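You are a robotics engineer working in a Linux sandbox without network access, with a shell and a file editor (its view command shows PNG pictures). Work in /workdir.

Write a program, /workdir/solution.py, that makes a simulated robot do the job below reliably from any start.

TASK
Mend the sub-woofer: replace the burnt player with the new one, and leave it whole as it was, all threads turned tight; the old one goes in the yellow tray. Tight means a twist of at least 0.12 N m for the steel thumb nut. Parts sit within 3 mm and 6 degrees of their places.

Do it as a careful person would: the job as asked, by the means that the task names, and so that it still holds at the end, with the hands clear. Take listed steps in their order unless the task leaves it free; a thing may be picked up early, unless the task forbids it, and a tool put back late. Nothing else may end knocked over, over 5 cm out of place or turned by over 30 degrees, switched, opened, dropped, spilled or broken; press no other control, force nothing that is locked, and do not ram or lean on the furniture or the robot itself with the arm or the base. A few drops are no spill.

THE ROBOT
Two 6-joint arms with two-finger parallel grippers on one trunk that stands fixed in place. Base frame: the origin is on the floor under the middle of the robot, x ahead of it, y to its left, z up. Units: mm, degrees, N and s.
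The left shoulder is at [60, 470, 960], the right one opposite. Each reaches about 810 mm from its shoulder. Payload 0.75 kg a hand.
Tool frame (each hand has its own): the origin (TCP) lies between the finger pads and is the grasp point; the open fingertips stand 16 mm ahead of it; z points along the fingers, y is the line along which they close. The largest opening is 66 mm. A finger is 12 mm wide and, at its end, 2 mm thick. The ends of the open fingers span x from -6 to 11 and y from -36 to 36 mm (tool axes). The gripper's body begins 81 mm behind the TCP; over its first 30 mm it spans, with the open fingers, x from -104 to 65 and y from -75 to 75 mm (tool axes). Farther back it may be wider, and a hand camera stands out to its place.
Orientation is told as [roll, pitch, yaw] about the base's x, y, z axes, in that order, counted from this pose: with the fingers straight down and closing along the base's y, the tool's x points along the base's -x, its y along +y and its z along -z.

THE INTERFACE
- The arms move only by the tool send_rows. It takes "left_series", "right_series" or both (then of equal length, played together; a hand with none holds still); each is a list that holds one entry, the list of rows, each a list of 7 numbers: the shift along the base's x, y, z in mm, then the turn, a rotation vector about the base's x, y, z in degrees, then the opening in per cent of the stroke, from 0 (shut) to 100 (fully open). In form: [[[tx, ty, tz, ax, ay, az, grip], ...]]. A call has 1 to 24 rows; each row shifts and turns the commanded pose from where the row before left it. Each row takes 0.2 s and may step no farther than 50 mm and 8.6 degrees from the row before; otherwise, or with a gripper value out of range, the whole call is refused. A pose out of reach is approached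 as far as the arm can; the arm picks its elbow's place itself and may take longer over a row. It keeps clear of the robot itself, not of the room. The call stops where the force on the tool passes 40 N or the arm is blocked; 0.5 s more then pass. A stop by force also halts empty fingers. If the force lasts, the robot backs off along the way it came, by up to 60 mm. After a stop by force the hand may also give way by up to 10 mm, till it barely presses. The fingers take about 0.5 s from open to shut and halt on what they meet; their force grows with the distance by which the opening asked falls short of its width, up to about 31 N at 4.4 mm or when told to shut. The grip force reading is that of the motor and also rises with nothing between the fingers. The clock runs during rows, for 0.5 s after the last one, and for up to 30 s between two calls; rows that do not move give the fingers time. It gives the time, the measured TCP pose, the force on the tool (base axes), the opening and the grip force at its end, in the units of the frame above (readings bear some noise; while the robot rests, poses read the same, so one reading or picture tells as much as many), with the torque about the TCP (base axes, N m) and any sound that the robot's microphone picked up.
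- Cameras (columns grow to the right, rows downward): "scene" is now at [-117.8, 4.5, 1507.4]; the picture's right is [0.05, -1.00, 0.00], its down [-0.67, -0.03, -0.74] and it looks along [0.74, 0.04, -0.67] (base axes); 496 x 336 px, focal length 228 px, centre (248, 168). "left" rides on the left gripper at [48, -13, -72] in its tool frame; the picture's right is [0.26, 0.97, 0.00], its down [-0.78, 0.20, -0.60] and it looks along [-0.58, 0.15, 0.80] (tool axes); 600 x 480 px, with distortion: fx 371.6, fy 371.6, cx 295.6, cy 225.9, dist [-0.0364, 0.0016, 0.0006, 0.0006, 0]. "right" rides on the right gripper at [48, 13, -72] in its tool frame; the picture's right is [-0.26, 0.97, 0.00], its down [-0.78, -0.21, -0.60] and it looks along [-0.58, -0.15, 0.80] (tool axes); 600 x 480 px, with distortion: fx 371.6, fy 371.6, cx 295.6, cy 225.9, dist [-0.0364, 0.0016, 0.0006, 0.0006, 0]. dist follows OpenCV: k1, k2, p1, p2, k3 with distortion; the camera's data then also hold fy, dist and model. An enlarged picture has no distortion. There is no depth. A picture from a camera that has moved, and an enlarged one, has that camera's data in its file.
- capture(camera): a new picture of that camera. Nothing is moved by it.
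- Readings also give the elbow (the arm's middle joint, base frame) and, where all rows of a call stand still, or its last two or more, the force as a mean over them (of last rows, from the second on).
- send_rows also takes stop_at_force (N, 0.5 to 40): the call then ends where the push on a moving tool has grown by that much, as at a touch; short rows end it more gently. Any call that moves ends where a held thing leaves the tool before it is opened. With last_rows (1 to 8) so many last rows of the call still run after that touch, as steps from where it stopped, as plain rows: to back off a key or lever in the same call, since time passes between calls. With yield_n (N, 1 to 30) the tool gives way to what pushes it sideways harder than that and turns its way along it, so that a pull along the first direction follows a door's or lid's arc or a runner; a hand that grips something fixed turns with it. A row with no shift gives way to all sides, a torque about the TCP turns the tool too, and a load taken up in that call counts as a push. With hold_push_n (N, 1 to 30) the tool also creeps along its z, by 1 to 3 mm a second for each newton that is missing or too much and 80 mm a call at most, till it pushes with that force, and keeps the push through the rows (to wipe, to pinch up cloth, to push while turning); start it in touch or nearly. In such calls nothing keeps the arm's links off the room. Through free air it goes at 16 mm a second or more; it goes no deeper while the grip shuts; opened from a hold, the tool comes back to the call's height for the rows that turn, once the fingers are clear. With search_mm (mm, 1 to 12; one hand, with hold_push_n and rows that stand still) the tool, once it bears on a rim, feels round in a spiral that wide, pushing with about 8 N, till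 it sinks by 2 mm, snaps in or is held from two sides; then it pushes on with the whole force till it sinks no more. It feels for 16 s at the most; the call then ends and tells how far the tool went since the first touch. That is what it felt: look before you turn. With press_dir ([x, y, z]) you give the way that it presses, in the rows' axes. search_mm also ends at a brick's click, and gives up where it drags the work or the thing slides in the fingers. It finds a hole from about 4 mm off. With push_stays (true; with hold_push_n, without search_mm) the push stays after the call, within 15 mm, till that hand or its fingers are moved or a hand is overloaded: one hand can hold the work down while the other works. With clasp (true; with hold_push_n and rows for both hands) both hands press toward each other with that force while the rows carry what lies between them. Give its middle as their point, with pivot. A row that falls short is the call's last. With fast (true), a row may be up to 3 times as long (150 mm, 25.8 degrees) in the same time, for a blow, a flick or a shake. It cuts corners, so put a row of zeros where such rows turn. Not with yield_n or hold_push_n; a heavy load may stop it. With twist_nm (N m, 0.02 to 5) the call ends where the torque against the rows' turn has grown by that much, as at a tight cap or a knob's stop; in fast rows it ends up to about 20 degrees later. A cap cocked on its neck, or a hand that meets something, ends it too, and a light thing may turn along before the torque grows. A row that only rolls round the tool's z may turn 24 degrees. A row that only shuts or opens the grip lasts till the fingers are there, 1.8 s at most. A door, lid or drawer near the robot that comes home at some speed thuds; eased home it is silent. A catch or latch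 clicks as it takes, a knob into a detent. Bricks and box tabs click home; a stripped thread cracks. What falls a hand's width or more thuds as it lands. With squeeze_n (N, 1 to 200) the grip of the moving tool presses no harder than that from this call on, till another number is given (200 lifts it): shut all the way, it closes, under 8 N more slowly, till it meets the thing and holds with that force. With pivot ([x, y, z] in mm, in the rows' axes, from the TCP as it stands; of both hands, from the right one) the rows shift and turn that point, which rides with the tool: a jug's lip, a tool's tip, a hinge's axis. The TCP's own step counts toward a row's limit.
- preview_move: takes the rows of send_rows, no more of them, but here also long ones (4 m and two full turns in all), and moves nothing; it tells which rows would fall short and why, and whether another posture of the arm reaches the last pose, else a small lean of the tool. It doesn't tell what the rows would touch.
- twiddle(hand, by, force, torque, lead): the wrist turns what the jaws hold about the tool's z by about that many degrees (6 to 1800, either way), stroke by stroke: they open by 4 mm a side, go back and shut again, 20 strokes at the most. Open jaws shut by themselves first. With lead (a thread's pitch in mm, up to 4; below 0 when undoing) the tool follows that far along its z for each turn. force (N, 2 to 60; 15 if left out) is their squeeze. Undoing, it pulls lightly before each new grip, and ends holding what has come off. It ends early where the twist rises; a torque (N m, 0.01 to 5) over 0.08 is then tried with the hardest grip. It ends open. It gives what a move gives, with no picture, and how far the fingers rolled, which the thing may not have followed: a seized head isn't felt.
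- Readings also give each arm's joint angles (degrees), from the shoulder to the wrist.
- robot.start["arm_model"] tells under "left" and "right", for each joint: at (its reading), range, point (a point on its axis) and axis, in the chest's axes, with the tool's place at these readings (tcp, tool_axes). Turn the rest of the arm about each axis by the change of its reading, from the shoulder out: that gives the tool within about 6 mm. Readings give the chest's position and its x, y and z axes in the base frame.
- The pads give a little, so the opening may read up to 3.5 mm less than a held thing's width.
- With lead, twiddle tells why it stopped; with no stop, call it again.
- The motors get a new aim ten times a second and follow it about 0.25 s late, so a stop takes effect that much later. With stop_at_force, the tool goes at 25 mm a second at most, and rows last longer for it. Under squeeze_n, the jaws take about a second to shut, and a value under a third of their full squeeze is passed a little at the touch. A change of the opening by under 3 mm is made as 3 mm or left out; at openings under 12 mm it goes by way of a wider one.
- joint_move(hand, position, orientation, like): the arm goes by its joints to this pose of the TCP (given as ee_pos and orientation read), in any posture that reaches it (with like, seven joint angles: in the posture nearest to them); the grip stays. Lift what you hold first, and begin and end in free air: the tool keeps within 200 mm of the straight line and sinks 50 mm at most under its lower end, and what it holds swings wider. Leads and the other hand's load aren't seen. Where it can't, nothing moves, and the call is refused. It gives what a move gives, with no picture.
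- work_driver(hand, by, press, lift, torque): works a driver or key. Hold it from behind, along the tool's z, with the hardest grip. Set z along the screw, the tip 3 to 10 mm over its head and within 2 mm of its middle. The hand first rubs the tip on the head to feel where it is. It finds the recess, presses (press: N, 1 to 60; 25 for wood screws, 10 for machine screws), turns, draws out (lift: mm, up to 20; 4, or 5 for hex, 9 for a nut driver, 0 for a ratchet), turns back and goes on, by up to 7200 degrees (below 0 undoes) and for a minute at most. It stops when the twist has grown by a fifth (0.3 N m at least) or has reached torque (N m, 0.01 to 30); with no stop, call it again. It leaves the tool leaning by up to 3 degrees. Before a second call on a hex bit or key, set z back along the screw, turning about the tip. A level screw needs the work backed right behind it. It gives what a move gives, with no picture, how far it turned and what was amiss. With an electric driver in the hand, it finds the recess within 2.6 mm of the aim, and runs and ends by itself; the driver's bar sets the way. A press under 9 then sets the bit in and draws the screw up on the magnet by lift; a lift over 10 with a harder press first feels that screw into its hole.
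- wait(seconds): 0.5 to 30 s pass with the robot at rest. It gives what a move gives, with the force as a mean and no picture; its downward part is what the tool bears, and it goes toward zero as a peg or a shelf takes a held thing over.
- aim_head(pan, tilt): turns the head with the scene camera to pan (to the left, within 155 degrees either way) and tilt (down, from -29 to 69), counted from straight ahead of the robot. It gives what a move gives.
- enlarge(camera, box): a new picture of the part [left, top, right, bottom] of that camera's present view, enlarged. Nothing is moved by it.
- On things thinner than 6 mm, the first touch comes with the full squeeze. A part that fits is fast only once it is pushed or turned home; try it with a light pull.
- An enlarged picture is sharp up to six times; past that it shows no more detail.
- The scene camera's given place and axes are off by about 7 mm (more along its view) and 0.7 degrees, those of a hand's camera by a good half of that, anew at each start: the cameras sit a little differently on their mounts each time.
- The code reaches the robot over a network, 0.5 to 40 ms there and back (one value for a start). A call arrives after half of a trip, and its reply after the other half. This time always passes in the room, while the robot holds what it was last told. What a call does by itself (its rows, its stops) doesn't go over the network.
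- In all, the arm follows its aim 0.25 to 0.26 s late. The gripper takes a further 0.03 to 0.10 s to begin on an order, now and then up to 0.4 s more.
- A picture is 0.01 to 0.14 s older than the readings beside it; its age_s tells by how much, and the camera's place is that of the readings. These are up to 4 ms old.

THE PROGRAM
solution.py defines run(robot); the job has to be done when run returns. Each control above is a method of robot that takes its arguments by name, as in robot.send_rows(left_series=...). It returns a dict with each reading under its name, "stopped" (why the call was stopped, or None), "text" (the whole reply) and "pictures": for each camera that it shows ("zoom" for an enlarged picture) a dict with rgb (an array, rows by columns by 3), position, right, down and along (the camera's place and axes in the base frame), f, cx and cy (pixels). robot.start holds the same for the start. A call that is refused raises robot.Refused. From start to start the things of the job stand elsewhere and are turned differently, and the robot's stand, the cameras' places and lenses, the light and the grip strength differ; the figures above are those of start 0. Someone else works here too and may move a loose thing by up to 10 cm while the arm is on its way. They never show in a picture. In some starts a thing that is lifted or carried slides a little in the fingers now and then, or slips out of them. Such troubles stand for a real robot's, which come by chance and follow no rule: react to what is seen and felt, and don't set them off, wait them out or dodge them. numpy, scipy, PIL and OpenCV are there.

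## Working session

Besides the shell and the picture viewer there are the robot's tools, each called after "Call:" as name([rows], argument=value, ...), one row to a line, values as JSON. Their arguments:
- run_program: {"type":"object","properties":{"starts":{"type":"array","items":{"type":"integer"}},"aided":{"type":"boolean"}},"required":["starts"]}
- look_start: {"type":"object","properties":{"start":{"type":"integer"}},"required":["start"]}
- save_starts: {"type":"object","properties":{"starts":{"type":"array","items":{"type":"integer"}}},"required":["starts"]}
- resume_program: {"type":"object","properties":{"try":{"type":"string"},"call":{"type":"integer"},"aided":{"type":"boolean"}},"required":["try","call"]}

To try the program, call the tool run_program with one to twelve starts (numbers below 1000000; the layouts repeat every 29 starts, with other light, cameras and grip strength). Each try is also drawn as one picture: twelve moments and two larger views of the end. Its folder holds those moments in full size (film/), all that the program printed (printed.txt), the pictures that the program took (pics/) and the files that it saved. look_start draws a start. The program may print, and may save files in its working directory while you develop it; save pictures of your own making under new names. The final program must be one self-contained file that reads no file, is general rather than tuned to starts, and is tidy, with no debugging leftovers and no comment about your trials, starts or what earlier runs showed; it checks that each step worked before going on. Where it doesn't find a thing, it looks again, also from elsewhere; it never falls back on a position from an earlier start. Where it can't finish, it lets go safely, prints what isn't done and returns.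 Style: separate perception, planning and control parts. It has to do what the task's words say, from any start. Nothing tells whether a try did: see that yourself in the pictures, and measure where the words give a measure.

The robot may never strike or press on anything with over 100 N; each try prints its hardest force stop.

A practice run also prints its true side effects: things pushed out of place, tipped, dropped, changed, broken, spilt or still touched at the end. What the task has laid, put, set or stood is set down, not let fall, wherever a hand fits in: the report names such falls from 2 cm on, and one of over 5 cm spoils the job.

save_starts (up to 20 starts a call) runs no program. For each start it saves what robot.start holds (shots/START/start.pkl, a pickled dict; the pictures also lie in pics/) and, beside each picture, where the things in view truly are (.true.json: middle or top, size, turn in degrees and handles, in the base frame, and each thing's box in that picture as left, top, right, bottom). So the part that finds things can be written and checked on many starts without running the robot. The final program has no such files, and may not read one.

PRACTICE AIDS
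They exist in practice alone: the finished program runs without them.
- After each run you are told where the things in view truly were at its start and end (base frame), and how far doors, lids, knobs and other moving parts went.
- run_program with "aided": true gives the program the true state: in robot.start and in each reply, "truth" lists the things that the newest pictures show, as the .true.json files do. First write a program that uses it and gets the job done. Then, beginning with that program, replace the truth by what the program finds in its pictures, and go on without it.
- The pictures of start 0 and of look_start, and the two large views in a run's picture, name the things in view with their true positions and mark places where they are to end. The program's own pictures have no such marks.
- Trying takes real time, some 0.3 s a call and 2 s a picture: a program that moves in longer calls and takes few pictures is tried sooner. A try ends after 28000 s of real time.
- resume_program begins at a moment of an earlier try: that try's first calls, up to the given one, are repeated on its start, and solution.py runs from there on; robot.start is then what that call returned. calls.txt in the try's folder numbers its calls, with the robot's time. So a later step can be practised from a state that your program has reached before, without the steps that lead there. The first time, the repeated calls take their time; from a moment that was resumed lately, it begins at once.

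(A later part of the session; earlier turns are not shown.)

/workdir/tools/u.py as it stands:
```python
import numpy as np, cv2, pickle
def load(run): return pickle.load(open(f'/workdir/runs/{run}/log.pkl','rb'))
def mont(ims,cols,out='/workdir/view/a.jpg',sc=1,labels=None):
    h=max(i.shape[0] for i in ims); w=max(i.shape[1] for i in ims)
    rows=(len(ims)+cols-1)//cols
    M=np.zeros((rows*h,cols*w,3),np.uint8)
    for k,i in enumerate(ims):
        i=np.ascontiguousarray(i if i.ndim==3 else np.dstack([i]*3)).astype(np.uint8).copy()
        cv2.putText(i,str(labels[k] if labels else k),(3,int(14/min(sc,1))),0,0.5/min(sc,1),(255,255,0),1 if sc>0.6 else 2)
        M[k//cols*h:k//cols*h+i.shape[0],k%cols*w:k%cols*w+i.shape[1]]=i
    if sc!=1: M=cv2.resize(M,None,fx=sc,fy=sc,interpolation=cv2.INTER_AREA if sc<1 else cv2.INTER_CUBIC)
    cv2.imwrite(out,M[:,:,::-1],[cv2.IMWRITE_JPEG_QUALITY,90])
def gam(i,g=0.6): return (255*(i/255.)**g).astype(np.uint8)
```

```bash
cd /workdir; cat src/j_skills.py src/k_job.py
```

```text
# ======================================================================================
# Control: handling the parts
# ======================================================================================

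STROKE_TURN = 44.  # what the fingers can turn a nut by without touching the player
THREAD_PITCH, THREAD_TURNS = .8, 6.5
TIGHT = .12  # N m


class Skills:
    def __init__(self, bench, hands, eyes, planner):
        self.bench, self.hands, self.eyes, self.planner = bench, hands, eyes, planner

    def call_hand(self, side):
        for hand in self.hands.values():
            if hand.side != side:
                hand.retire()
        return self.hands[side]

    # ---- picking and placing

    def grasp(self, hand, part, hold):
        """Shuts the fingers on a part, with the tool at `hold` in the part's frame."""
        over = max(part.height - part.hold[2], 8)
        hand.grip = 100 * part.gape / Hand.STROKE
        hand.travel(shift(z=over + 18) @ part.pose @ hold)
        self.eyes.confirm(hand, part)
        hand.settle(part.pose @ hold, .8, 1.2)
        hand.set_grip(0)
        if not -2 < hand.opening - part.width < 4:
            hand.set_grip(part.gape)
            raise Lost(part)

    def size_up(self, hand, part, hold):
        """Measures how a part that is still standing sits in the shut fingers."""
        slid = apply(inv(hand.pose) @ part.pose, part.hold) - apply(inv(hold), part.hold)
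        part.gripped = self.eyes.check_load(hand, part, shift(slid[0], 0, slid[2]) @ inv(hold), standing=True)

    def lift(self, hand, part, height):
        """Draws the grasped part straight up by a height, and takes it along."""
        if height > 0 and not hand.pull(height, 16, 3.5):
            raise Mishap(f"the {part.name} does not come off")
        if hand.opening < part.width - 4:
            raise Lost(part)
        part.place(hand.pose @ part.gripped, hand)
        hand.load = part
        hand.rise(15)

    def unplug(self, hand, part, hold):
        """Pulls a push fit off. If the cabinet starts to come along, the other hand holds it down."""
        self.grasp(hand, part, hold)
        self.size_up(hand, part, hold)
        start = hand.pose
        if not hand.pull(6, 34):
            with self.held_down(hand, part):
                if not hand.pull(6, 36, 6):
                    raise Mishap(f"the {part.name} does not come off")
                hand.ease()
        self.lift(hand, part, part.depth + 1 + hand.miss(start)[2])

    @contextmanager
    def held_down(self, puller, part):
        helper = next(hand for hand in self.hands.values() if hand is not puller)
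        spot = self.planner.steadying(helper.arm, part, puller.pose)
        near, far = shift(z=10) @ spot, shift(z=10) @ spot @ shift(z=-110)
        helper.grip = 0.
        helper.travel(far)
        try:
            helper.glide(near)
            helper.free_lag = gap(helper.aim, helper.read)
            if abs(helper.sink(spot)) > 5:
                raise Mishap("the sub-woofer's top was not felt")
            helper.bear_down(28)
            yield
        finally:
            helper.ease()
            helper.glide(near)
            helper.glide(far)
            helper.grip = 100.
            helper.retire()

    def offer(self, hand, base, target, depth=0., aside=(0, 0)):
        """Lowers the load onto a target that rides on `base`; gives how high over it the load stopped."""
        part = hand.load
        relative = inv(base.pose) @ target if base else None
        hand.travel(shift(z=depth + 22) @ target @ inv(part.local))
        part.local = self.eyes.check_load(hand, part, part.gripped)
        if base:
            if part is not self.bench.panel:
                self.eyes.confirm(hand, base)
            target = base.pose @ relative
        goal = target @ inv(part.local) @ shift(*aside)
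        hand.settle(shift(z=depth + 5) @ goal, .4 if depth else 1.5, 2)
        return hand.sink(goal, steer_above=depth - 2)

    def mate(self, part, places, depth, play):
        """Lowers a part onto its mates till it is within `play` of one of its places; gives the hand."""
        woofer = self.bench.woofer
        hand, target = self.bring(part, lambda: woofer.pose @ np.array(places))
        place = inv(woofer.pose) @ target
        for aside in ((0, 0), (0, 0), (1.5, 0), (-1.5, 0), (0, 1.2), (0, -1.2), (3, 0), (-3, 0)):
            if self.offer(hand, woofer, woofer.pose @ place, depth, aside) < play:
                return hand
            hand.rise(depth + 5)
        self.set_down(hand, None, self.planner.book(part))
        raise Mishap(f"the {part.name} does not go into its place")

    def push_home(self, hand, part, spot):
        """Presses on a spot of a part with the shut fingertips; tells whether it is home."""
        tools = part.pose @ grasps(part)[0]
        goal = pose(tools[np.abs(hand.arm.roll(tools)).argmin(), :3, :3], apply(part.pose, spot)) @ shift(-2, 0, -TIP)
        hand.grip = 0.
        hand.travel(shift(z=20) @ goal)
        hand.settle(shift(z=6) @ goal, 1.5, 2)
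        hand.sink(goal)
        home = hand.press(33) or hand.miss(goal)[2] > -1
        hand.rise(25)
        return home

    def let_go(self, hand, part):
        hand.set_grip(part.gape)
        hand.rise(max(part.height - part.hold[2], 8) + 20)

    def release(self, hand, carrier=None):
        part = hand.load
        hand.ease(0)
        part.place(level(part.pose), carrier)
        hand.load = None
        self.let_go(hand, part)

    def bring(self, part, goals, prices=0., loosen=None):
        """Gets a part into a hand that can put it at one of the goals(); gives the hand and that goal."""
        for _ in range(4):
            holder = next((hand for hand in self.hands.values() if hand.load is part), None)
            leg = self.planner.leg(part, goals(), prices, holder and holder.side)
            hand = self.call_hand(leg.side)
            if not holder:
                if part.carrier is None:
                    self.eyes.locate(hand, part)
                    leg = self.planner.leg(part, goals(), prices)
                    hand = self.call_hand(leg.side)
                if part.seated and loosen:
                    loosen(hand, part, leg.grasp)
                else:
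                    self.grasp(hand, part, leg.stance @ leg.grasp)
                    part.local = part.local @ leg.stance
                    self.size_up(hand, part, leg.grasp)
                    self.lift(hand, part, part.depth + 1 if part.seated else 5)
                leg = self.planner.leg(part, goals(), prices, hand.side)
            if leg.last:
                return hand, leg.target
            self.set_down(hand, None, leg.target)
        raise Mishap(f"the {part.name} could not be passed on")

    def set_down(self, hand, base, target):
        part = hand.load
        if abs(self.offer(hand, base, target, 0)) > 6:
            raise Mishap(f"the place for the {part.name} is not free")
        self.release(hand, base if base is self.bench.woofer else None)
        self.eyes.confirm(hand, part)

    # ---- the sub-woofer as a whole

    def slide(self, goal):
        """Slides the closed sub-woofer over the table by the ring of its port."""
        woofer = self.bench.woofer
        side, hold = self.planner.slide(goal)
        hand = self.call_hand(side)
        self.grasp(hand, woofer, hold)
        hold = inv(woofer.pose) @ hand.pose
        try:
            for _ in range(50):
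                error = gap(goal @ hold, hand.pose)
                if norm(error[:2]) < 3:
                    break
                if norm(hand.force[:2]) > 28:
                    raise Mishap("the sub-woofer does not slide")
                ahead = error[:2] * min(1, 10 / norm(error[:2]))
                hand.send(split(np.r_[ahead, np.clip(.3 * (hand.force[2] - 3) + error[2], -2, 1), .3 * error[3:]], 5))
        finally:
            self.eyes.calibration.move_box(hand.pose @ inv(hold))
        hand.ease()
        hand.set_grip(woofer.gape)
        hand.rise(35)
        self.eyes.sight(hand)

    # ---- threads

    def spin_nut(self, hand, nut, hold, turns):
        """Turns a nut on its stud, below zero downward; stops early where it gets tight."""
        angle = np.sign(turns) * STROKE_TURN
        for count in range(round(180 * turns / angle)):
            hand.stroke(angle, nut.pose @ spin(angle / 2) @ hold, 2)
            height = nut.local[2, 3] - nut.seat[2, 3] + THREAD_PITCH * angle / 180
            nut.local = shift(z=np.clip(height, 0, THREAD_PITCH * THREAD_TURNS)) @ nut.seat
            if hand.opening < nut.width - 4:
                raise Lost(nut)
            if count % 3 == 2:
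                self.eyes.sight(hand)
            if angle < 0 and hand.torque[2] > TIGHT and hand.wind(0) > TIGHT:
                nut.local = nut.seat
                return

    def unscrew(self, hand, nut, hold):
        """Turns a nut till it comes off its stud, and lifts it."""
        self.grasp(hand, nut, spin(STROKE_TURN / 2) @ hold)
        hand.ease()
        self.spin_nut(hand, nut, hold, max(THREAD_TURNS - (nut.local[2, 3] - nut.seat[2, 3]) / THREAD_PITCH, .25))
        for _ in range(10):
            if hand.pull(3, 9):
                nut.local = shift(z=3.5) @ nut.local @ spin(STROKE_TURN / 2)
                self.size_up(hand, nut, hold)
                return self.lift(hand, nut, nut.depth + 1)
            self.spin_nut(hand, nut, hold, .5)
        raise Mishap(f"the {nut.name} does not come off")

    def start_nut(self, nut):
        """Sets a nut on its stud and turns it till the thread holds; gives the hand and its grasp."""
        raised = shift(z=THREAD_PITCH * THREAD_TURNS) @ nut.seat
        places = [raised @ spin(angle - STROKE_TURN / 2) for angle in (0, 180)]
        hand = self.mate(nut, places, nut.depth - THREAD_PITCH * THREAD_TURNS, 2.5)
        hand.load = None
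        self.bench.seat(nut)
        hold = min(grasps(nut)[0], key=lambda hold: norm(gap(nut.pose @ hold, hand.pose)))
        for _ in range(3):
            nut.local = raised
            hand.ease()
            self.spin_nut(hand, nut, hold, -2)
            if not hand.pull(3, 8):
                return hand, hold
            hand.sink(nut.pose @ hold)
        raise Mishap(f"the {nut.name} does not catch its thread")

    def tighten(self, hand, nut, hold):
        """Turns a nut down in small steps till it takes well over the twist asked for."""
        firm = 0
        for count in range(30):
            hand.stroke(-STROKE_TURN, nut.pose @ spin(-STROKE_TURN / 2) @ hold, shares=())
            for _ in range(5):
                twist = hand.wind(STROKE_TURN / 5)
                firm += twist > 1.3 * TIGHT
                if firm > 1 and twist > 2 * TIGHT or firm > 5:
                    return
            if count % 4 == 3:
                self.eyes.sight(hand)
        raise Mishap(f"the {nut.name} does not get tight")


# ======================================================================================
# The job
# ======================================================================================

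ATTEMPTS = 6


class Job:
    def __init__(self, robot):
        arms = {side: Kinematics(robot.start, side) for side in ("left", "right")}
        calibration = Calibration(arms, shift(z=TABLE_GUESS))
        self.bench = Bench(calibration)
        self.hands = {side: Hand(robot, side, calibration) for side in arms}
        self.eyes = Eyes(robot, self.bench, self.hands, calibration)
        self.planner = Planner(self.bench, arms)
        self.skills = Skills(self.bench, self.hands, self.eyes, self.planner)
        self.home = None

    def steps(self):
        bench = self.bench
        first, second = bench.nuts
        return [("find the things", self.survey, ()),
                ("bring the sub-woofer within reach", self.make_room, ()),
                *[(f"pull off {knob.name}", self.park, (knob,)) for knob in bench.knobs],
                ("lift off the face panel", self.park, (bench.panel,)),
                *[(f"undo {nut.name}", self.remove_nut, (nut,)) for nut in bench.nuts],
                ("lift off the clamp frame", self.remove_frame, ()),
                ("put the burnt player in the tray", self.discard, ()),
                ("put in the new player", self.insert, (bench.new,)),
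                ("put back the clamp frame", self.insert, (bench.frame,)),
                (f"screw on {first.name}", self.screw_on, (first, False)),
                (f"screw on and tighten {second.name}", self.screw_on, (second, True)),
                (f"tighten {first.name}", self.screw_on, (first, True)),
                ("press the face panel home", self.push_on, (bench.panel, (12, 0, 32))),
                *[(f"press {knob.name} home", self.push_on, (knob, knob.height * UP)) for knob in bench.knobs],
                ("slide the sub-woofer back", self.slide_back, ())]

    def attempt(self, step, *arguments):
        """Does a step; after a mishap it backs off, looks for what has gone, and tries again."""
        trouble = None
        for _ in range(ATTEMPTS):
            try:
                if trouble:
                    for hand in self.hands.values():
                        hand.withdraw()
                if isinstance(trouble, Lost):
                    self.eyes.find_again(trouble.part)
                return step(*arguments)
            except Mishap as mishap:
                trouble = mishap
        raise trouble

    def give_up(self):
        """Sets down what is held, and takes the hands clear."""
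        for hand in self.hands.values():
            with suppress(Mishap):
                hand.withdraw()
                if hand.load:
                    self.lay(hand.load, None, self.planner.free_spots(hand.load, range(0, 360, 30), 15, 30))
            with suppress(Mishap):
                hand.retire()

    # ---- the steps

    def survey(self):
        self.eyes.survey()
        self.home = self.bench.woofer.pose

    def make_room(self):
        bench, planner = self.bench, self.planner
        place = self.unhindered(planner.working_place)
        if norm(gap(place, bench.woofer.pose)) > 1:
            self.skills.slide(place)
        self.unhindered(lambda: [planner.book(part) for part in (bench.panel, *bench.knobs)])

    def unhindered(self, plan):
        """Books places by a plan. If only the new player stands in its way, that is moved aside."""
        new = self.bench.new
        self.planner.booked.clear()
        with suppress(Mishap):
            return plan()
        place, new.local = new.local, None
        try:
            result = plan()
        finally:
            new.local = place
        spots = self.planner.free_spots(new, range(0, 360, 30), 20, 20)
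        self.lay(new, None, spots, [max(350 - norm(gap(spot, self.bench.woofer.pose)[:2]), 0) / 3 for spot in spots])
        return result

    def lay(self, part, base, places, prices=0., loosen=None):
        hand, target = self.skills.bring(part, lambda: base.pose @ np.array(places) if base else places, prices, loosen)
        self.skills.set_down(hand, base, target)

    def park(self, part):
        self.lay(part, None, [self.planner.book(part)], loosen=self.skills.unplug)

    def remove_nut(self, nut):
        place = shift(-32 + .75 * (nut.seat[0, 3] - CRADLE[0]), -2, DECK)
        self.lay(nut, self.bench.woofer, [place @ spin(angle) for angle in (-90, 90)], loosen=self.skills.unscrew)

    def remove_frame(self):
        self.lay(self.bench.frame, self.bench.panel, [shift(-36, 0, 32) @ spin(angle) for angle in (-30, 30, 150, 210)])

    def discard(self):
        angles = grid((0, 180), (0, -15, 15, -30, 30))
        self.lay(self.bench.old, self.bench.tray, [shift(z=4) @ spin(angle) for angle in angles.sum(1)], np.abs(angles[:, 1]))

    def insert(self, part):
        places = [part.seat @ spin(angle) for angle in range(0, 360, part.period)]
        hand = self.skills.mate(part, places, part.depth, 2)
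        self.skills.release(hand, self.bench.woofer)
        self.check_seat(hand, part)

    def push_on(self, part, spot):
        """Presses a push fit home: in the grip, and if that is not enough, with the fingertips on a spot."""
        hand, home = self.hands[self.planner.worker], False
        if not part.seated:
            hand = self.skills.mate(part, [part.seat], part.depth, 5)
            home = hand.press(26)
            self.skills.release(hand, self.bench.woofer)
            self.check_seat(hand, part)
        if not home and not self.skills.push_home(hand, part, spot):
            raise Mishap(f"the {part.name} does not go home")

    def check_seat(self, hand, part):
        if part is self.bench.panel:
            self.bench.seat(part)
        self.eyes.confirm(hand, part)
        error = gap(part.local, part.seat)
        if norm(error[:2]) > 3 or abs(error[2]) > 5 or part.period and abs(wrap(error[5], part.period)) > 5:
            raise Mishap(f"the {part.name} does not sit in its place")
        self.bench.seat(part)

    def screw_on(self, nut, tight):
        skills = self.skills
        if nut.seated:
            leg = self.planner.leg(nut, [nut.pose])
            hand, hold = skills.call_hand(leg.side), leg.grasp
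            skills.grasp(hand, nut, spin(-STROKE_TURN / 2) @ hold)
            hand.ease()
        else:
            hand, hold = skills.start_nut(nut)
        if nut.local[2, 3] > nut.seat[2, 3]:
            skills.spin_nut(hand, nut, hold, (nut.seat[2, 3] - nut.local[2, 3]) / THREAD_PITCH)
        if tight:
            skills.tighten(hand, nut, hold)
        skills.let_go(hand, nut)

    def slide_back(self):
        if norm(gap(self.home, self.bench.woofer.pose)) > 12:
            self.skills.slide(self.home)
        for hand in self.hands.values():
            hand.retire()


def run(robot):
    job = Job(robot)
    steps = job.steps()
    for index, (_, step, arguments) in enumerate(steps):
        try:
            job.attempt(step, *arguments)
        except Mishap as mishap:
            job.give_up()
            print(f"Stopped, as {mishap}. Not done: {'; '.join(name for name, _, _ in steps[index:])}.")
            return
```

```bash
cd /workdir; cat mk.sh; cat exp/common.py; cat exp/s.py; ls runs | tail -20; nproc; df -h . | tail -1
```

```text
#!/bin/bash
# mk.sh exp_file|- [run step]: dev build, resuming before that step.  mk.sh final: plain build
cd /workdir
if [ "$1" = final ]; then cat src/*.py | sed -e :a -e '/^\n*$/{$d;N;ba' -e '}' > solution.py; else
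cat src/*.py exp/common.py > solution.py; [ "$1" != - ] && cat $1 >> solution.py
if [ -n "$2" ]; then python3 -c "import zlib;print('STATE=',zlib.compress(open('runs/$2/state$3.pkl','rb').read()))" >> solution.py; grep -E "STEP $3 |END" $(ls runs/$2/full.txt runs/$2/printed.txt 2>/dev/null| head -1) | head -1; fi; fi
python3 -m py_compile solution.py
# ---------------------------------------------------------------- development harness
import sys, pickle, functools, traceback
np.set_printoptions(precision=1, suppress=True, linewidth=200)
LOG=[]; CTX=[]; STATE=None; STOP=99; CALLS0=0
def extra(r): return [l for l in r['text'].split('\n') if not l.startswith(('left_','right_','left joints','right joints','time','chest','head ','stops so far'))]
class Proxy:
    def __init__(s,r,n=0): s.r=r; s.n=n; s.t=0; s.start=r.start; s.Refused=r.Refused; s.truth=None; s.rows=open('rows.txt','w')
    def __getattr__(s,k):
        def f(**a):
            r=getattr(s.r,k)(**a); s.n+=1; s.t=r.get('time',s.t)
            if r.get('pictures'): s.pic=list(r['pictures'].values())[0]; s.truth=r.get('truth')
            s.last=r
            if k=='send_rows' and extra(r): say('  !',r['stopped'],*extra(r))
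            return r
        return f
    def __reduce__(s): return (get_proxy,())
def get_proxy(): return PX
FULL=open('full.txt','w')
def say(*a):
    print('%4d %4.0f'%(PX.n,PX.t),*a,file=FULL,flush=True)
    if LOUD or '**' in str(a[0]) or a[0]=='END': print(PX.n,'s'+CTX[-1],*a)
LOUD=False
def tru(*names):
    for t in PX.truth or []:
        if 'centre' in t and any(n in t['name'] for n in names): say('    true',t['name'],t['centre'],t.get('yaw'),t.get('tilt'),t.get('foot_top_z'))
def hook(cls,name):
    def deco(g):
        f=getattr(cls,name); setattr(cls,name,functools.wraps(f)(lambda *a,**k:g(f,*a,**k)))
    return deco
def tipbox(h): return apply(inv(h.calibration.box())@h.pose,(0,0,16))
def keep(view,tag):
    p=dict(PX.pic); p['rgb']=cv2.imencode('.png',view.rgb)[1]
    view.log=dict(tag=CTX[-1]+':'+tag,n=PX.n,pic=p,pose=view.pose,screens=list(view.screens),truth=PX.truth,fits=[]); LOG.append(view.log); return view
@hook(Eyes,'through')
def _(f,s,h,of_load=False):
    v=keep(f(s,h,of_load),'load' if of_load else h.side); v.log.update(tool=h.pose,mount=s.calibration.mount(h.side),box=s.calibration.box(),opening=h.opening); return v
@hook(Eyes,'scene')
def _(f,s,*a): return keep(f(s,*a),'scene')
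_refine=refine; BEST=[]
def refine(view,shape,*a,**k):
    f=_refine(view,shape,*a,**k); BEST.append((f.merit,f,view,shape)); return f
def best():
    m,f,v,sh=max(BEST,key=lambda b:b[0]); v.log['fits'].append((sh,f.T)); return 'm%.2f n%d'%(m,f.count)
@hook(Eyes,'sight')
def _(f,s,h,*a):
    BEST.clear(); b=s.calibration.box()
    try: return f(s,h,*a)
    finally:
        t=best(); d=gap(s.calibration.box(),b)[[0,1,2,5]]
        if norm(d)>2.5 and CTX[-1]!='0' or float(t[1:5])<.58: say('  sight',t,d)
_bs=best_standing; SC=[0]
def best_standing(view,shape,*a,**k):
    r=_bs(view,shape,*a,**k); SC[0]=r[0]
    if r[1] is not None: view.log['fits'].append((shape,inv(view.pose)@r[1]))
    return r
@hook(Eyes,'accept')
def _(f,s,v,p,*a,**k):
    b=p.pose; r=f(s,v,p,*a,**k); say('  see',p.name,'%.2f'%SC[0],r and (p.pose[:3,3] if b is None else gap(p.pose,b)[[0,1,2,5]])); return r
@hook(Eyes,'check_load')
def _(f,s,h,p,held,**k):
    BEST.clear(); r=f(s,h,p,held,**k); say('  load',best(),gap(r@shift(*p.hold),held@shift(*p.hold)),'w',h.opening); return r
@hook(Hand,'send')
def _(f,h,steps,*a,**k):
    try: return f(h,steps,*a,**k)
    finally: print(PX.n,PX.t,h.side[0],len(steps),np.sum(steps,0),'tip',tipbox(h),'F',h.force,'Tz %.2f'%h.torque[2],'w',h.opening,'lag',gap(h.aim,h.read)-h.free_lag,*extra(PX.last),file=PX.rows,flush=True); h.fmin=min(getattr(h,'fmin',0),h.force[2])
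@hook(Hand,'sink')
def _(f,h,g,*a,**k): r=f(h,g,*a,**k); say('  sink left %.1f'%r,'xy',h.miss(g)[:2],'F',h.force); return r
@hook(Hand,'pull')
def _(f,h,*a): h.fmin=0; r=f(h,*a); say('  pull',a,r,'Fmin',h.fmin,'w',h.opening) if h.grip==0 or h.fmin<-7 else None; return r
@hook(Hand,'press')
def _(f,h,*a): z=h.pose[2,3]; r=f(h,*a); say('  press',r,'F',h.force,'dz %.1f'%(h.pose[2,3]-z),'strain %.0f'%h.strain); return r
TW=[]
@hook(Hand,'wind')
def _(f,h,a): r=f(h,a); TW.append(r); return r
@hook(Skills,'tighten')
def _(f,*a):
    TW.clear()
    try: f(*a)
    finally: say('  ** twists',len(TW),' '.join('%.2f'%t for t in TW[-7:]))
@hook(Mishap,'__init__')
def _(f,s,*a): f(s,*a); say('  ** MISHAP',*a,[x.name for x in traceback.extract_stack() if x.name not in('<lambda>','_','__init__')][-3:])
@hook(Skills,'grasp')
def _(f,s,h,p,*a):
    f(s,h,p,*a)
    if GRASP_PICS: v=s.eyes.through(h); v.log.update(tag='grasp '+p.name,part=p.pose)
GRASP_PICS=False
@hook(Hand,'settle')
def _(f,h,g,*a):
    n=PX.n; f(h,g,*a)
    if PX.n-n>3: say('  settle',PX.n-n,h.miss(g),gap(g,h.pose)[3:],'slack %.0f'%h.arm.slack(h.read))
@hook(Planner,'leg')
def _(f,s,p,*a):
    g=f(s,p,*a)
    if len(p.leans)>1: say('  leg',g.side,'stance',rotvec(g.stance),'lean',round(180-tilt(g.grasp)),g.target[:2,3],round(heading(g.target)),g.last)
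    return g
class Pk(pickle.Pickler):
    def persistent_id(s,o):
        if isinstance(o,Proxy): return 'PX'
        if isinstance(o,type) and globals().get(o.__name__) is o and o.__module__==Proxy.__module__: return o.__name__
class Un(pickle.Unpickler):
    def persistent_load(s,i): return globals()[i]
def save(o,name):
    with open(name,'wb') as f: Pk(f).dump(o)
def after(job): pass
def run(robot):
    global PX
    import io, zlib
    PX=Proxy(robot); first=0
    if STATE:
        job,first,PX.n=Un(io.BytesIO(zlib.decompress(STATE))).load()
        for h in job.hands.values():
            if h.side+'_ee_pos' in robot.start: h.note(robot.start)
        fresh=Bench(job.eyes.calibration)
        for a,b in zip([job.bench.woofer]+job.bench.parts,[fresh.woofer]+fresh.parts):
            a.__dict__={**b.__dict__,**{k:v for k,v in a.__dict__.items() if k in('carrier','local','seated')}}
    else: job=Job(PX)
    try:
        for k,(name,f,a) in enumerate(job.steps()):
            if k<first: continue
            if k>=STOP: break
            CTX.append(str(k)); say('STEP',k,name)
            job.attempt(f,*a) if hasattr(job,'attempt') else f(*a)
            save((job,k+1,PX.n),'state%d.pkl'%(k+1))
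        CTX.append('x'); say('END'); after(job)
    except Exception: print(''.join(traceback.format_exc().splitlines(True)[-1 if isinstance(sys.exc_info()[1],Mishap) else -7:]))
    finally: save(LOG,'log.pkl')
ATTEMPTS=4
@hook(Planner,'steadying')
def _(f,s,arm,part,puller):
    T=f(s,arm,part,puller); o=cKDTree(apply(puller, np.concatenate(hand_points(part.width))))
    say('** steady',apply(inv(s.bench.woofer.pose)@T,TIP*UP),'lean',round(180-tilt(T)),'roll',round(arm.roll(T)),'room %.0f'%o.query(apply(T,np.concatenate(hand_points(0))))[0].min()); return T
@hook(Hand,'bear_down')
def _(f,h,F):
    f(h,F); say('** bear',h.force,tipbox(h),'strain %.0f'%h.strain); JOB.eyes.scene(apply(h.pose,TIP*UP)+60*UP,130)
@hook(Job,'steps')
def _(f,s):
    global JOB; JOB=s; return f(s)
033_start0
034_start0
035_start1
035_start10
035_start11
035_start12
035_start14
035_start17
035_start3
035_start5
036_start1
037_start1
038_start10
038_start11
038_start12
038_start14
038_start17
038_start3
038_start5
039_start10
2
/dev/vda        252G  3.5G   78G   5% /
```

```bash
cd /workdir; ls runs/039_start10; cat runs/039_start10/full.txt | tail -30; cat runs/039_start10/printed.txt | tail; cat tools/ed.py tools/rows.sh tools/strokes.py tools/st.py; ls exp tools
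```

```text
calls.txt
film
film.png
full.txt
log.pkl
pics
printed.txt
rows.txt
solution.py
 669 1326 roll cmd [29.6  70.92 75.99] lag [-0.07 -0.86 -0.65 -0.02  0.05] tip [-78.6 -38.3 170. ] F [-0.9  2.1 -1.6] 35.4
 670 1327 roll cmd [29.6  70.92 75.98] lag [-0.09 -0.86 -0.58  0.11 -0.15] tip [-78.6 -37.7 170.3] F [-2.   3.8 -0.5] 35.4
 671 1328 roll cmd [29.6  70.92 75.99] lag [-0.05 -0.84 -0.57 -0.05  0.17] tip [-78.1 -38.9 170.6] F [-1.   2.2 -0.5] 35.4
 672 1329 roll cmd [29.6  70.92 75.98] lag [-0.07 -0.84 -0.56 -0.02  0.17] tip [-78.2 -39.  170.6] F [ 0.1 -1.   0.4] 35.4
 673 1330 roll cmd [29.6  70.92 75.99] lag [-0.06 -0.84 -0.57  0.08  0.06] tip [-78.  -38.4 170.6] F [-3.1  3.3 -1.7] 35.4
 674 1331 roll cmd [29.6  70.92 75.98] lag [-0.01 -0.84 -0.57 -0.08  0.1 ] tip [-78.1 -38.6 170.6] F [ 1.4 -0.7  1.2] 35.4
 677 1338   see thumb nut 2 0.76 [-0.1  0.8  0.2 -0. ]
 680 1341   load m0.72 n90 [-0.1  0.1 -0.1 -0.1 -0.5 -0. ] w 19.4
 687 1347   pull (5, 16, 3.5) True Fmin -4.0 w 19.4
 690 1354   load m0.64 n90 [-0.2  0.1  0.3  0.  -0.   0. ] w 19.4
 698 1369   settle 7 [0.5 0.2 0.5] [-0.8 -0.7  0.1] slack 23
 705 1376   sink left -1.5 xy [-0.4  0.2] F [  8.9 -10.6  12.6]
 707 1380 stroke cmd [47.09 45.88 84.86] lag [ 0.09 -1.58  0.18  0.   -0.42] tip [ 25.1 -40.2 134.8] F [-3.3  3.5 -0.2] 19.7
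 708 1382 stroke cmd [46.81 46.47 84.55] lag [ 0.07 -1.81 -0.22 -0.02 -0.02] tip [ 23.8 -39.5 130.2] F [-7.3 10.2 -4.4] 19.7
 709 1386 stroke cmd [46.53 46.64 84.67] lag [-0.05 -2.07  0.23  0.15 -0.31] tip [ 23.3 -39.5 131.9] F [ 7.3 -8.3  0. ] 19.4
 710 1388 stroke cmd [46.85 45.82 85.15] lag [-0.01 -1.82 -0.14  0.05 -0.36] tip [ 23.2 -39.2 133.4] F [-7.4  9.  -2.4] 19.7
 711 1391 stroke cmd [46.7  46.07 85.06] lag [-0.03 -1.86 -0.16  0.12  0.02] tip [ 24.  -39.7 133.1] F [-3.3  3.8 -1.8] 19.7
 712 1394 stroke cmd [46.58 46.25 85.01] lag [ 0.   -1.89  0.4   0.06 -0.25] tip [ 24.6 -40.3 136.1] F [-1.9  1.   0.2] 19.4
 713 1394   sight m0.57 n312 [ 0.8 -2.3 -0.2  0.1]
 714 1397 stroke cmd [46.63 46.39 84.81] lag [-0.01 -1.93  0.46  0.05 -0.25] tip [ 24.1 -38.3 134.8] F [ 0.1 -0.4  0.5] 19.4
 715 1400 stroke cmd [46.7  46.37 84.76] lag [ 0.01 -1.86  0.43 -0.1  -0.56] tip [ 23.2 -37.8 134.8] F [-2.7  3.1  0.2] 19.7
 716 1402 stroke cmd [46.81 46.28 84.73] lag [-0.04 -1.72  0.3   0.06 -0.31] tip [ 24.1 -38.2 134.8] F [ 2.4 -5.9  0.9] 19.4
 717 1405 stroke cmd [47.02 46.02 84.78] lag [-0.03 -1.52  0.42 -0.03 -0.57] tip [ 24.2 -38.6 136.7] F [-7.4  7.8  0.9] 19.4
 718 1408 stroke cmd [46.84 46.69 84.3 ] lag [-0.05 -1.4  -0.03  0.07  0.28] tip [ 24.8 -39.1 133.7] F [ 6.3 -9.4  2.7] 19.7
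 719 1410 stroke cmd [47.02 46.41 84.41] lag [-0.02 -1.27  0.36  0.   -0.31] tip [ 24.8 -39.3 136.7] F [-3.9  3.7 -0.1] 19.7
 721 1413 stroke cmd [46.96 46.87 84.  ] lag [-0.1  -1.36 -0.18  0.09  0.26] tip [ 23.6 -38.1 131.2] F [-3.1  2.6 -0.8] 19.7
 722 1416 stroke cmd [46.97 46.67 84.18] lag [-0.1  -1.37 -0.02 -0.03 -0.29] tip [ 22.5 -37.4 132.9] F [-8.5 10.1 -0.5] 19.4
 723 1419 stroke cmd [46.98 46.67 84.18] lag [-0.04 -1.43  0.19 -0.11 -0.38] tip [ 23.4 -37.2 133.4] F [-5.3  5.8 -0.8] 19.4
 724 1422 stroke cmd [47.   46.68 84.14] lag [-0.11 -1.71  0.92  0.1  -0.49] tip [ 25.2 -38.6 134.1] F [ 5.4 -7.5  4.2] 19.7
 724 1422   ** MISHAP enough ['start_nut', 'spin_nut', 'st']
717 sx stroke cmd [47.02 46.02 84.78] lag [-0.03 -1.52  0.42 -0.03 -0.57] tip [ 24.2 -38.6 136.7] F [-7.4  7.8  0.9] 19.4
718 sx stroke cmd [46.84 46.69 84.3 ] lag [-0.05 -1.4  -0.03  0.07  0.28] tip [ 24.8 -39.1 133.7] F [ 6.3 -9.4  2.7] 19.7
719 sx stroke cmd [47.02 46.41 84.41] lag [-0.02 -1.27  0.36  0.   -0.31] tip [ 24.8 -39.3 136.7] F [-3.9  3.7 -0.1] 19.7
721 sx stroke cmd [46.96 46.87 84.  ] lag [-0.1  -1.36 -0.18  0.09  0.26] tip [ 23.6 -38.1 131.2] F [-3.1  2.6 -0.8] 19.7
722 sx stroke cmd [46.97 46.67 84.18] lag [-0.1  -1.37 -0.02 -0.03 -0.29] tip [ 22.5 -37.4 132.9] F [-8.5 10.1 -0.5] 19.4
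723 sx stroke cmd [46.98 46.67 84.18] lag [-0.04 -1.43  0.19 -0.11 -0.38] tip [ 23.4 -37.2 133.4] F [-5.3  5.8 -0.8] 19.4
724 sx stroke cmd [47.   46.68 84.14] lag [-0.11 -1.71  0.92  0.1  -0.49] tip [ 25.2 -38.6 134.1] F [ 5.4 -7.5  4.2] 19.7
724 sx   ** MISHAP enough ['start_nut', 'spin_nut', 'st']
<run_path>.Mishap: enough

def sub(f,a,b):
    f='/workdir/'+f; s=open(f).read(); assert a in s,(f,a); open(f,'w').write(s.replace(a,b,1))
def cut(f,a,z,b):
    f='/workdir/'+f; s=open(f).read(); i=s.index(a); j=s.index(z,i) if z else len(s); open(f,'w').write(s[:i]+b+s[j:])
#!/bin/bash
# rows.sh run from to
awk -v a=$2 -v b=$3 '$1>=a&&$1<=b' /workdir/runs/$1/rows.txt | sed 's/ [0-9.]* \([lr]\) [0-9]* \[[^]]*\]/ \1/; s/Tz [^ ]* //; s/  */ /g; s/\[ /[/g' | cut -c1-${4:-125}
import re,sys,numpy as np,cv2
rows=[]
def panel(series,lo,hi,step,label):
    im=np.full((140,620,3),255,np.uint8); Y=lambda v:int(139-(v-lo)/(hi-lo)*139)
    for g in range(lo,hi,step): cv2.line(im,(0,Y(g)),(620,Y(g)),(215,215,215)); cv2.putText(im,str(g),(0,Y(g)),0,.35,(0,0,0))
    for s,c in series: cv2.polylines(im,[np.array([(25+4*k,Y(v)) for k,v in enumerate(s)])],False,c,1,cv2.LINE_AA)
    cv2.putText(im,label,(540,14),0,.45,(0,0,0)); im[-1]=0; return im
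for r in sys.argv[1:]:
    D=[]
    for l in open(f'/workdir/runs/{r}/rows.txt'):
        v=[float(x) for x in re.findall(r'-?\d+\.?\d*',l.split('lag')[0])]
        if v[2]==16 and 120<v[11]<150 and abs(v[10]+38)<9: D.append(v)
    D=np.array(D); x=D[:,9]-np.where(D[:,9]>0,23,-83)
    rows.append(np.hstack([panel([(D[:,11],(255,0,0)),(D[:,14]+120,(0,0,255)),(np.where(D[:,9]>0,144,143),(0,0,0))],115,146,5,r[4:]),panel([(x,(255,0,0)),(D[:,10]+38,(0,150,0)),(D[:,16]-19.4,(0,0,0))],-6,6,2,'')]))
cv2.imwrite('/workdir/view/a.jpg',np.vstack(rows))
exec(open('/workdir/tools/v.py').read())
np.set_printoptions(precision=1,suppress=True,linewidth=200)
PX=None
def state(run,k): return Un(open(f'/workdir/runs/{run}/state{k}.pkl','rb')).load()[0]
exp:
common.py
e1.py
e10.py
e11.py
e12.py
e2.py
e3.py
e4.py
e5.py
e6.py
e7.py
e8.py
e9.py
id.py
s.py
t.py

tools:
dry.py
ed.py
fingerfit.py
ground.py
idc.py
idv.py
mont.py
rows.sh
show.py
st.py
strokes.py
u.py
v.py
```

```bash
cd /workdir; for s in 3 5 10 11 12 14 17; do echo "== $s"; grep -E '\*\*|END' runs/038_start$s/full.txt | cut -c1-150; done
```

```text
== 3
 100  164 ** steady [-90.8   5.1 147.4] lean 62 roll 24 room 42
 116  188 ** bear [-3.8 -8.2 30.1] [-90.7   6.6 147.4] strain -60
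 782 1448   ** twists 39 0.21 0.20 0.17 0.19 0.12 0.07 0.19
 867 1525   ** twists 35 0.18 0.08 0.19 0.13 0.08 0.22 0.24
 926 1605   ** MISHAP the knob 1 is not where it was expected ['mate', 'bring', 'locate']
 935 1616   ** MISHAP the knob 1 is not where it was expected ['mate', 'bring', 'locate']
 939 1621   ** MISHAP the knob 1 is not where it was expected ['mate', 'bring', 'locate']
 943 1627   ** MISHAP the knob 1 is not where it was expected ['mate', 'bring', 'locate']
== 5
 225  332 ** steady [ -7.4 -32.6 148.1] lean 56 roll 24 room 42
 242  355 ** bear [-1.1 -1.9 28.1] [ -7.  -31.5 146.9] strain -50
 915 1653   ** twists 71 0.06 0.17 0.06 0.17 0.19 0.09 0.16
1009 1743   ** twists 39 0.20 0.23 0.17 0.20 0.12 0.06 0.25
1016 1756   ** MISHAP the face panel is not where it was expected ['bring', 'grasp', 'confirm']
1240 2086   ** MISHAP stopped in row 3 (left hand): the arm was blocked; the commanded pose is now the measured one ['slide_back', 'slide', 'send']
1245 2097 END
== 10
 205  320 ** steady [ -7.2 -32.6 148.1] lean 56 roll 24 room 39
 221  343 ** bear [-3.8 -6.  28.7] [ -5.3 -30.7 147.6] strain -54
 473  879   ** MISHAP the burnt player is not where it was expected ['lay', 'bring', 'grasp']
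 504  937   ** MISHAP the place for the burnt player is not free ['discard', 'lay', 'set_down']
 699 1325   ** MISHAP the thumb nut 2 is not where it was expected ['screw_on', 'start_nut', 'spin_nut']
 718 1351   ** MISHAP the thumb nut 2 does not come off ['mate', 'bring', 'lift']
 740 1382   ** MISHAP stopped in row 2 (left hand): the held thing left the tool; the commanded pose is now the measured one ['pull', 'inch', 'send']
 743 1385   ** MISHAP a move fell short ['rise', 'follow', 'send']
== 11
 195  276 ** steady [ -7.  -32.6 148.1] lean 56 roll 24 room 40
 212  300 ** bear [-1.1 -4.2 26.3] [ -5.3 -33.2 146.3] strain -69
 645 1190   ** MISHAP stopped in row 13 (left hand): the force on the tool passed its limit at 40 N (the readings are from after the stop); the comman
 663 1241   ** MISHAP the thumb nut 2 is not where it was expected ['attempt', 'screw_on', 'spin_nut']
 685 1271   ** MISHAP the thumb nut 2 does not come off ['mate', 'bring', 'lift']
 703 1291   ** MISHAP the thumb nut 2 does not come off ['mate', 'bring', 'lift']
== 12
  99  161   ** MISHAP there is no room on the table for the face panel ['make_room', 'unhindered', 'book']
 245  375 ** steady [ -7.  -32.6 148.1] lean 56 roll 24 room 41
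 261  397 ** bear [-1.2 -2.1 27.7] [ -5.6 -30.6 148.1] strain -47
 511  925   ** MISHAP the yellow tray is not where it was expected ['set_down', 'offer', 'confirm']
 543  978   ** MISHAP the yellow tray is not where it was expected ['set_down', 'offer', 'confirm']
 554  999   ** MISHAP something is in the way of the right hand ['set_down', 'offer', 'settle']
 559 1006   ** MISHAP something is in the way of the right hand ['set_down', 'offer', 'settle']
== 14
 118  188 ** steady [-89.9  20.1 147.4] lean 62 roll 24 room 41
 134  212 ** bear [-2.1 -9.7 26.1] [-88.9  19.2 147.1] strain -73
 199  296 ** steady [-57.9  -1.5 144. ] lean 62 roll 70 room 51
 217  322 ** bear [-2.2 -8.3 29.4] [-57.5  -2.4 142.5] strain -81
 286  415   ** MISHAP stopped in row 2 (left hand): the force on the tool passed its limit at 40 N (the readings are from after the stop); the command
 310  443   ** MISHAP stopped in row 2 (left hand): the force on the tool passed its limit at 40 N (the readings are from after the stop); the command
 581  980   ** MISHAP something is in the way of the left hand ['set_down', 'offer', 'settle']
 585  984   ** MISHAP the yellow tray is not where it was expected ['set_down', 'offer', 'confirm']
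 617 1040   ** MISHAP something is in the way of the left hand ['set_down', 'offer', 'settle']
 622 1046   ** MISHAP something is in the way of the left hand ['set_down', 'offer', 'settle']
== 17
 176  257 ** steady [ -7.7 -32.6 148.1] lean 56 roll 24 room 40
 194  283 ** bear [-0.1 -2.9 27.3] [ -6.4 -32.3 147. ] strain -62
 441  802   ** MISHAP something is in the way of the left hand ['bring', 'grasp', 'settle']
 754 1371   ** twists 49 0.24 0.21 0.12 0.15 0.06 0.18 0.27
 833 1444   ** twists 32 0.03 0.06 0.11 0.17 0.18 0.21 0.24
 998 1674 END
```

```bash
cd /workdir; awk '$1>=425&&$1<=460' runs/038_start17/full.txt | cut -c1-140; tools/rows.sh 038_start17 434 442 150; cat tools/v.py tools/dry.py tools/show.py
```

```text
 427  780   load m0.55 n259 [-0.  -0.   0.1  0.1  0.1 -0.1] w 20.8
 428  780   see yellow tray 0.67 [ 5.6  0.6 -1.4  0.8]
 431  784   sink left 5.6 xy [-0.8  1.8] F [-0.8  1.5 10.4]
 435  788   see burnt player 0.57 [-0.5  0.2  0.8 -0.1]
 435  788 STEP 10 put in the new player
 435  788   leg left stance [0. 0. 0.] lean 10 [366.4 116.9] 0 True
 438  794   see new player 0.65 [ 1.7  3.2 -0.4  0.5]
 438  794   leg left stance [0. 0. 0.] lean 10 [366.4 116.9] 0 True
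 440  800   see new player 0.50 [-0.1 -1.5  0.1 -0.2]
 441  802   ** MISHAP something is in the way of the left hand ['bring', 'grasp', 'settle']
 442  804   leg left stance [0. 0. 0.] lean 40 [366.4 116.9] 0 True
 445  810   see new player 0.64 [-0.2 -1.3 -0.2 -0.2]
 445  810   leg left stance [0. 0. 0.] lean 40 [366.4 116.9] 0 True
 448  817   see new player 0.68 [ 1.6 -1.   0.4  0.2]
 452  822   load m0.60 n272 [-0.9 -0.2  0.4 -0.5  0.  -0. ] w 20.8
 457  827   pull (5, 16, 3.5) True Fmin -6.1 w 20.8
 458  829   leg left stance [0. 0. 0.] lean 40 [366.4 116.9] 0 True
 460  834   load m0.66 n273 [-0.3  0.1  0.6  0.  -0.1 -0.2] w 20.8
434 l tip [-26.1 -227.4 48.8] F [0.4 0.1 -4.7] w 36.8 lag [1.6 -4.2 26.3 -2. -1. -0.4]
437 l tip [-137.2 -87.4 189.9] F [1.6 -2.3 3. ] w 36.8 lag [-3.1 2.6 0.1 -0.1 0.4 -0.4]
439 l tip [-95.5 -126.8 49.6] F [0.7 -1.3 3.2] w 36.8 lag [0.7 -0.4 -1.4 0.2 0.1 0.1]
441 l tip [-94.7 -130.2 26.6] F [-8. 15.9 22.2] w 36.8 lag [-0.6 -3.4 -9.6 -0.3 0.3 -1. ]
442 l tip [-93.1 -136.1 57.6] F [-0.1 -1.3 -5.7] w 36.8 lag [3. -2.6 29.2 -1.4 -1.1 0.9]
import sys,glob; sys.path[:0]=['/workdir/tools']
from u import *
exec(''.join(open(f).read() for f in sorted(glob.glob('/workdir/src/*.py'))))
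def mkview(l):
    v=View(l['pic']); v.pose=l['pose']
    if l.get('mount') is not None: v.screens=[(finger_shape(l['opening'],.7),inv(l['mount']))]
    return v
def draw(view,shape,T,im=None,col=(255,0,0),up=1,g=.8):
    im=cv2.resize(gam(view.rgb,g),None,fx=up,fy=up,interpolation=cv2.INTER_CUBIC) if im is None else im
    for u in outline(view,shape,T)[1]: cv2.circle(im,tuple(np.round(((u+.5)*up-.5)*16).astype(int)),10,col,-1,cv2.LINE_AA,4)
    return im
def ortho(v,T,x0,x1,y0,y1,z,S=3,g=1):
    X,Y=np.meshgrid(np.arange(x0,x1,1/S),np.arange(y1,y0,-1/S)); uv=v.project(apply(T,np.dstack([X,Y,X*0+z]))).astype(np.float32)
    o=gam(cv2.remap(v.rgb,uv[...,0],uv[...,1],cv2.INTER_CUBIC),g); st=20 if S<4 else 10
    for x in range(-200,201,st):
        if x0<x<x1: cv2.putText(o,str(x),(int((x-x0)*S)-10,o.shape[0]-3),0,.35,(255,0,255))
        for y in range(-200,201,st): cv2.circle(o,(int((x-x0)*S),int((y1-y)*S)),1,(255,0,255),-1)
    for y in range(-200,201,st): cv2.putText(o,str(y),(1,int((y1-y)*S)+4),0,.35,(255,0,255))
    return o
def truthpose(l,name,k=0):
    t=[t for t in l['truth'] if name in t['name'] and 'centre' in t][k]; return shift(*t['centre'][:2],t['foot_top_z'][0])@spin(t['yaw']+90)
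def bundle(make,par,views,Ts,widths=(4,3,2,1.5,1,1),tie=None,ps=(10,3)):
    """fits shape parameters (dict) and per-view poses"""
    keys=list(par); x=np.array([par[k] for k in keys],float)+1e-3*np.arange(len(keys)); x0=x.copy(); Ts=list(Ts); n=len(x); tie=tie or list(range(len(views)))
    def allp(x,eye):
        s=make(**dict(zip(keys,x))); h=s.hides; s.hides=lambda p,e:np.zeros(len(p),bool); return s.edges(eye),h
    for wd in widths:
        m=max(tie)+1; H=np.diag(np.r_[np.full(n,1/25),np.tile([ps[0]**-2.]*3+[ps[1]**-2.]*3,m)]); b=np.r_[(x0-x)/25,np.zeros(6*m)]; sh=[]
        for v,T,i in zip(views,Ts,tie):
            eye=inv(T)[:3,3]; (P,D,S),h=allp(x,eye); Pc=apply(T,P); uv=v.project(Pc); t=unit(v.project(apply(T,P+.1*D))-uv); nn=np.c_[t[:,1],-t[:,0]]
            ok=~h(P,eye)&v.inside(uv)&~v.screened(Pc)&(Pc[:,2]>15)
            if ok.sum()<5: sh.append(0); continue
            d,w=nearest_edges(v,uv[ok],nn[ok],S[ok],wd*(v.focal[0]/370)**.7); sh.append(w.mean()); J=np.zeros((ok.sum(),len(b)))
            f=lambda Q:((v.project(apply(T,Q))-uv)*nn).sum(1)[ok]/1e-5
            for k in range(n): J[:,k]=f(allp(x+1e-5*np.eye(n)[k],eye)[0][0])
            for k in range(6): J[:,n+6*i+k]=f(apply(motion(1e-5*np.eye(6)[k]),P))
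            H+=J.T@(J*w[:,None]); b+=J.T@(w*d)
        dx=np.linalg.solve(H,b); x+=dx[:n]; Ts=[T@motion(dx[n+6*i:n+6*i+6]) for T,i in zip(Ts,tie)]
    sd=np.sqrt(np.diag(np.linalg.inv(H))); print(' '.join('%s=%.2f(%.2f)'%a for a in zip(keys,x,sd)),np.round(sh,2))
    return make(**dict(zip(keys,x))),Ts
class Un(pickle.Unpickler):
    def persistent_load(s,i): return globals()[i]
def loadn(run):
    L=Un(open(f'/workdir/runs/{run}/log.pkl','rb')).load()
    for l in L: l['pic']['rgb']=cv2.imdecode(l['pic']['rgb'],1)
    return L
def nview(l):
    v=View(l['pic']); v.pose=l['pose']; v.screens=l['screens']; return v
def shown(l):
    v=nview(l); im=gam(v.rgb,.8).copy()
    for (sh,T),c in zip(l['fits'][::-1],((255,0,0),(0,0,255),(255,0,255))): draw(v,sh,T,im,c)
    return im
exec(open('/workdir/tools/st.py').read())
ims=[]
for run in sys.argv[1:]:
    job=state(run,1); b=job.bench; P=job.planner; out=[run]
    def lay(part,base,places,prices=0.,loosen=None):
        for k in range(4):
            g=P.leg(part,base.pose@np.array(places) if base else places,prices); part.place(g.target,b.woofer if base is b.woofer and g.last else None)
            if len(part.leans)>1 or not g.last or g.side!=P.worker: out.append('%s:%s%d/%d%s'%(part.name[:5],g.side[0],180-tilt(g.grasp),norm(rotvec(g.stance)),'' if g.last else '>'))
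            if g.last: return
        raise Mishap('relay')
    def slide(goal): s,h=P.slide(goal); out.append('slide %s %s%d'%(gap(goal,b.woofer.pose)[:2].round(),s[0],180-tilt(h))); job.eyes.calibration.move_box(goal)
    job.lay=lay; job.skills.slide=slide; H=None
    try:
        for n,f,a in job.steps()[1:10]: f(*a)
        H=Relief(b).heights
        for p in (b.new,b.frame,*b.nuts,b.panel,*b.knobs): lay(p,b.woofer,[p.seat@spin(a) for a in range(0,360,p.period or 180)]); b.seat(p)
        if norm(gap(job.home,b.woofer.pose))>12: slide(job.home)
    except Mishap as m: out.append('FAIL %s'%m)
    print(P.worker[0],*out); H=P.booked_relief(None).heights if H is None else H
    ims.append(np.swapaxes(np.clip(np.sqrt(H)*20,0,255).astype(np.uint8),0,1)[::-1,::-1][:,:520])
mont(ims,4,sc=.6,labels=sys.argv[1:])
exec(open('/workdir/tools/v.py').read())
# show.py run call call ... : pictures at (or last before) these calls with their fits
L=loadn(sys.argv[1]); S=[[l for l in L if l['n']<=int(n)][-1] for n in sys.argv[2:]]
mont([shown(l) for l in S],min(len(S),3 if len(S)!=4 else 2),sc=.75 if len(S)>2 else 1,labels=['%d %s'%(l['n'],l['tag']) for l in S])
```

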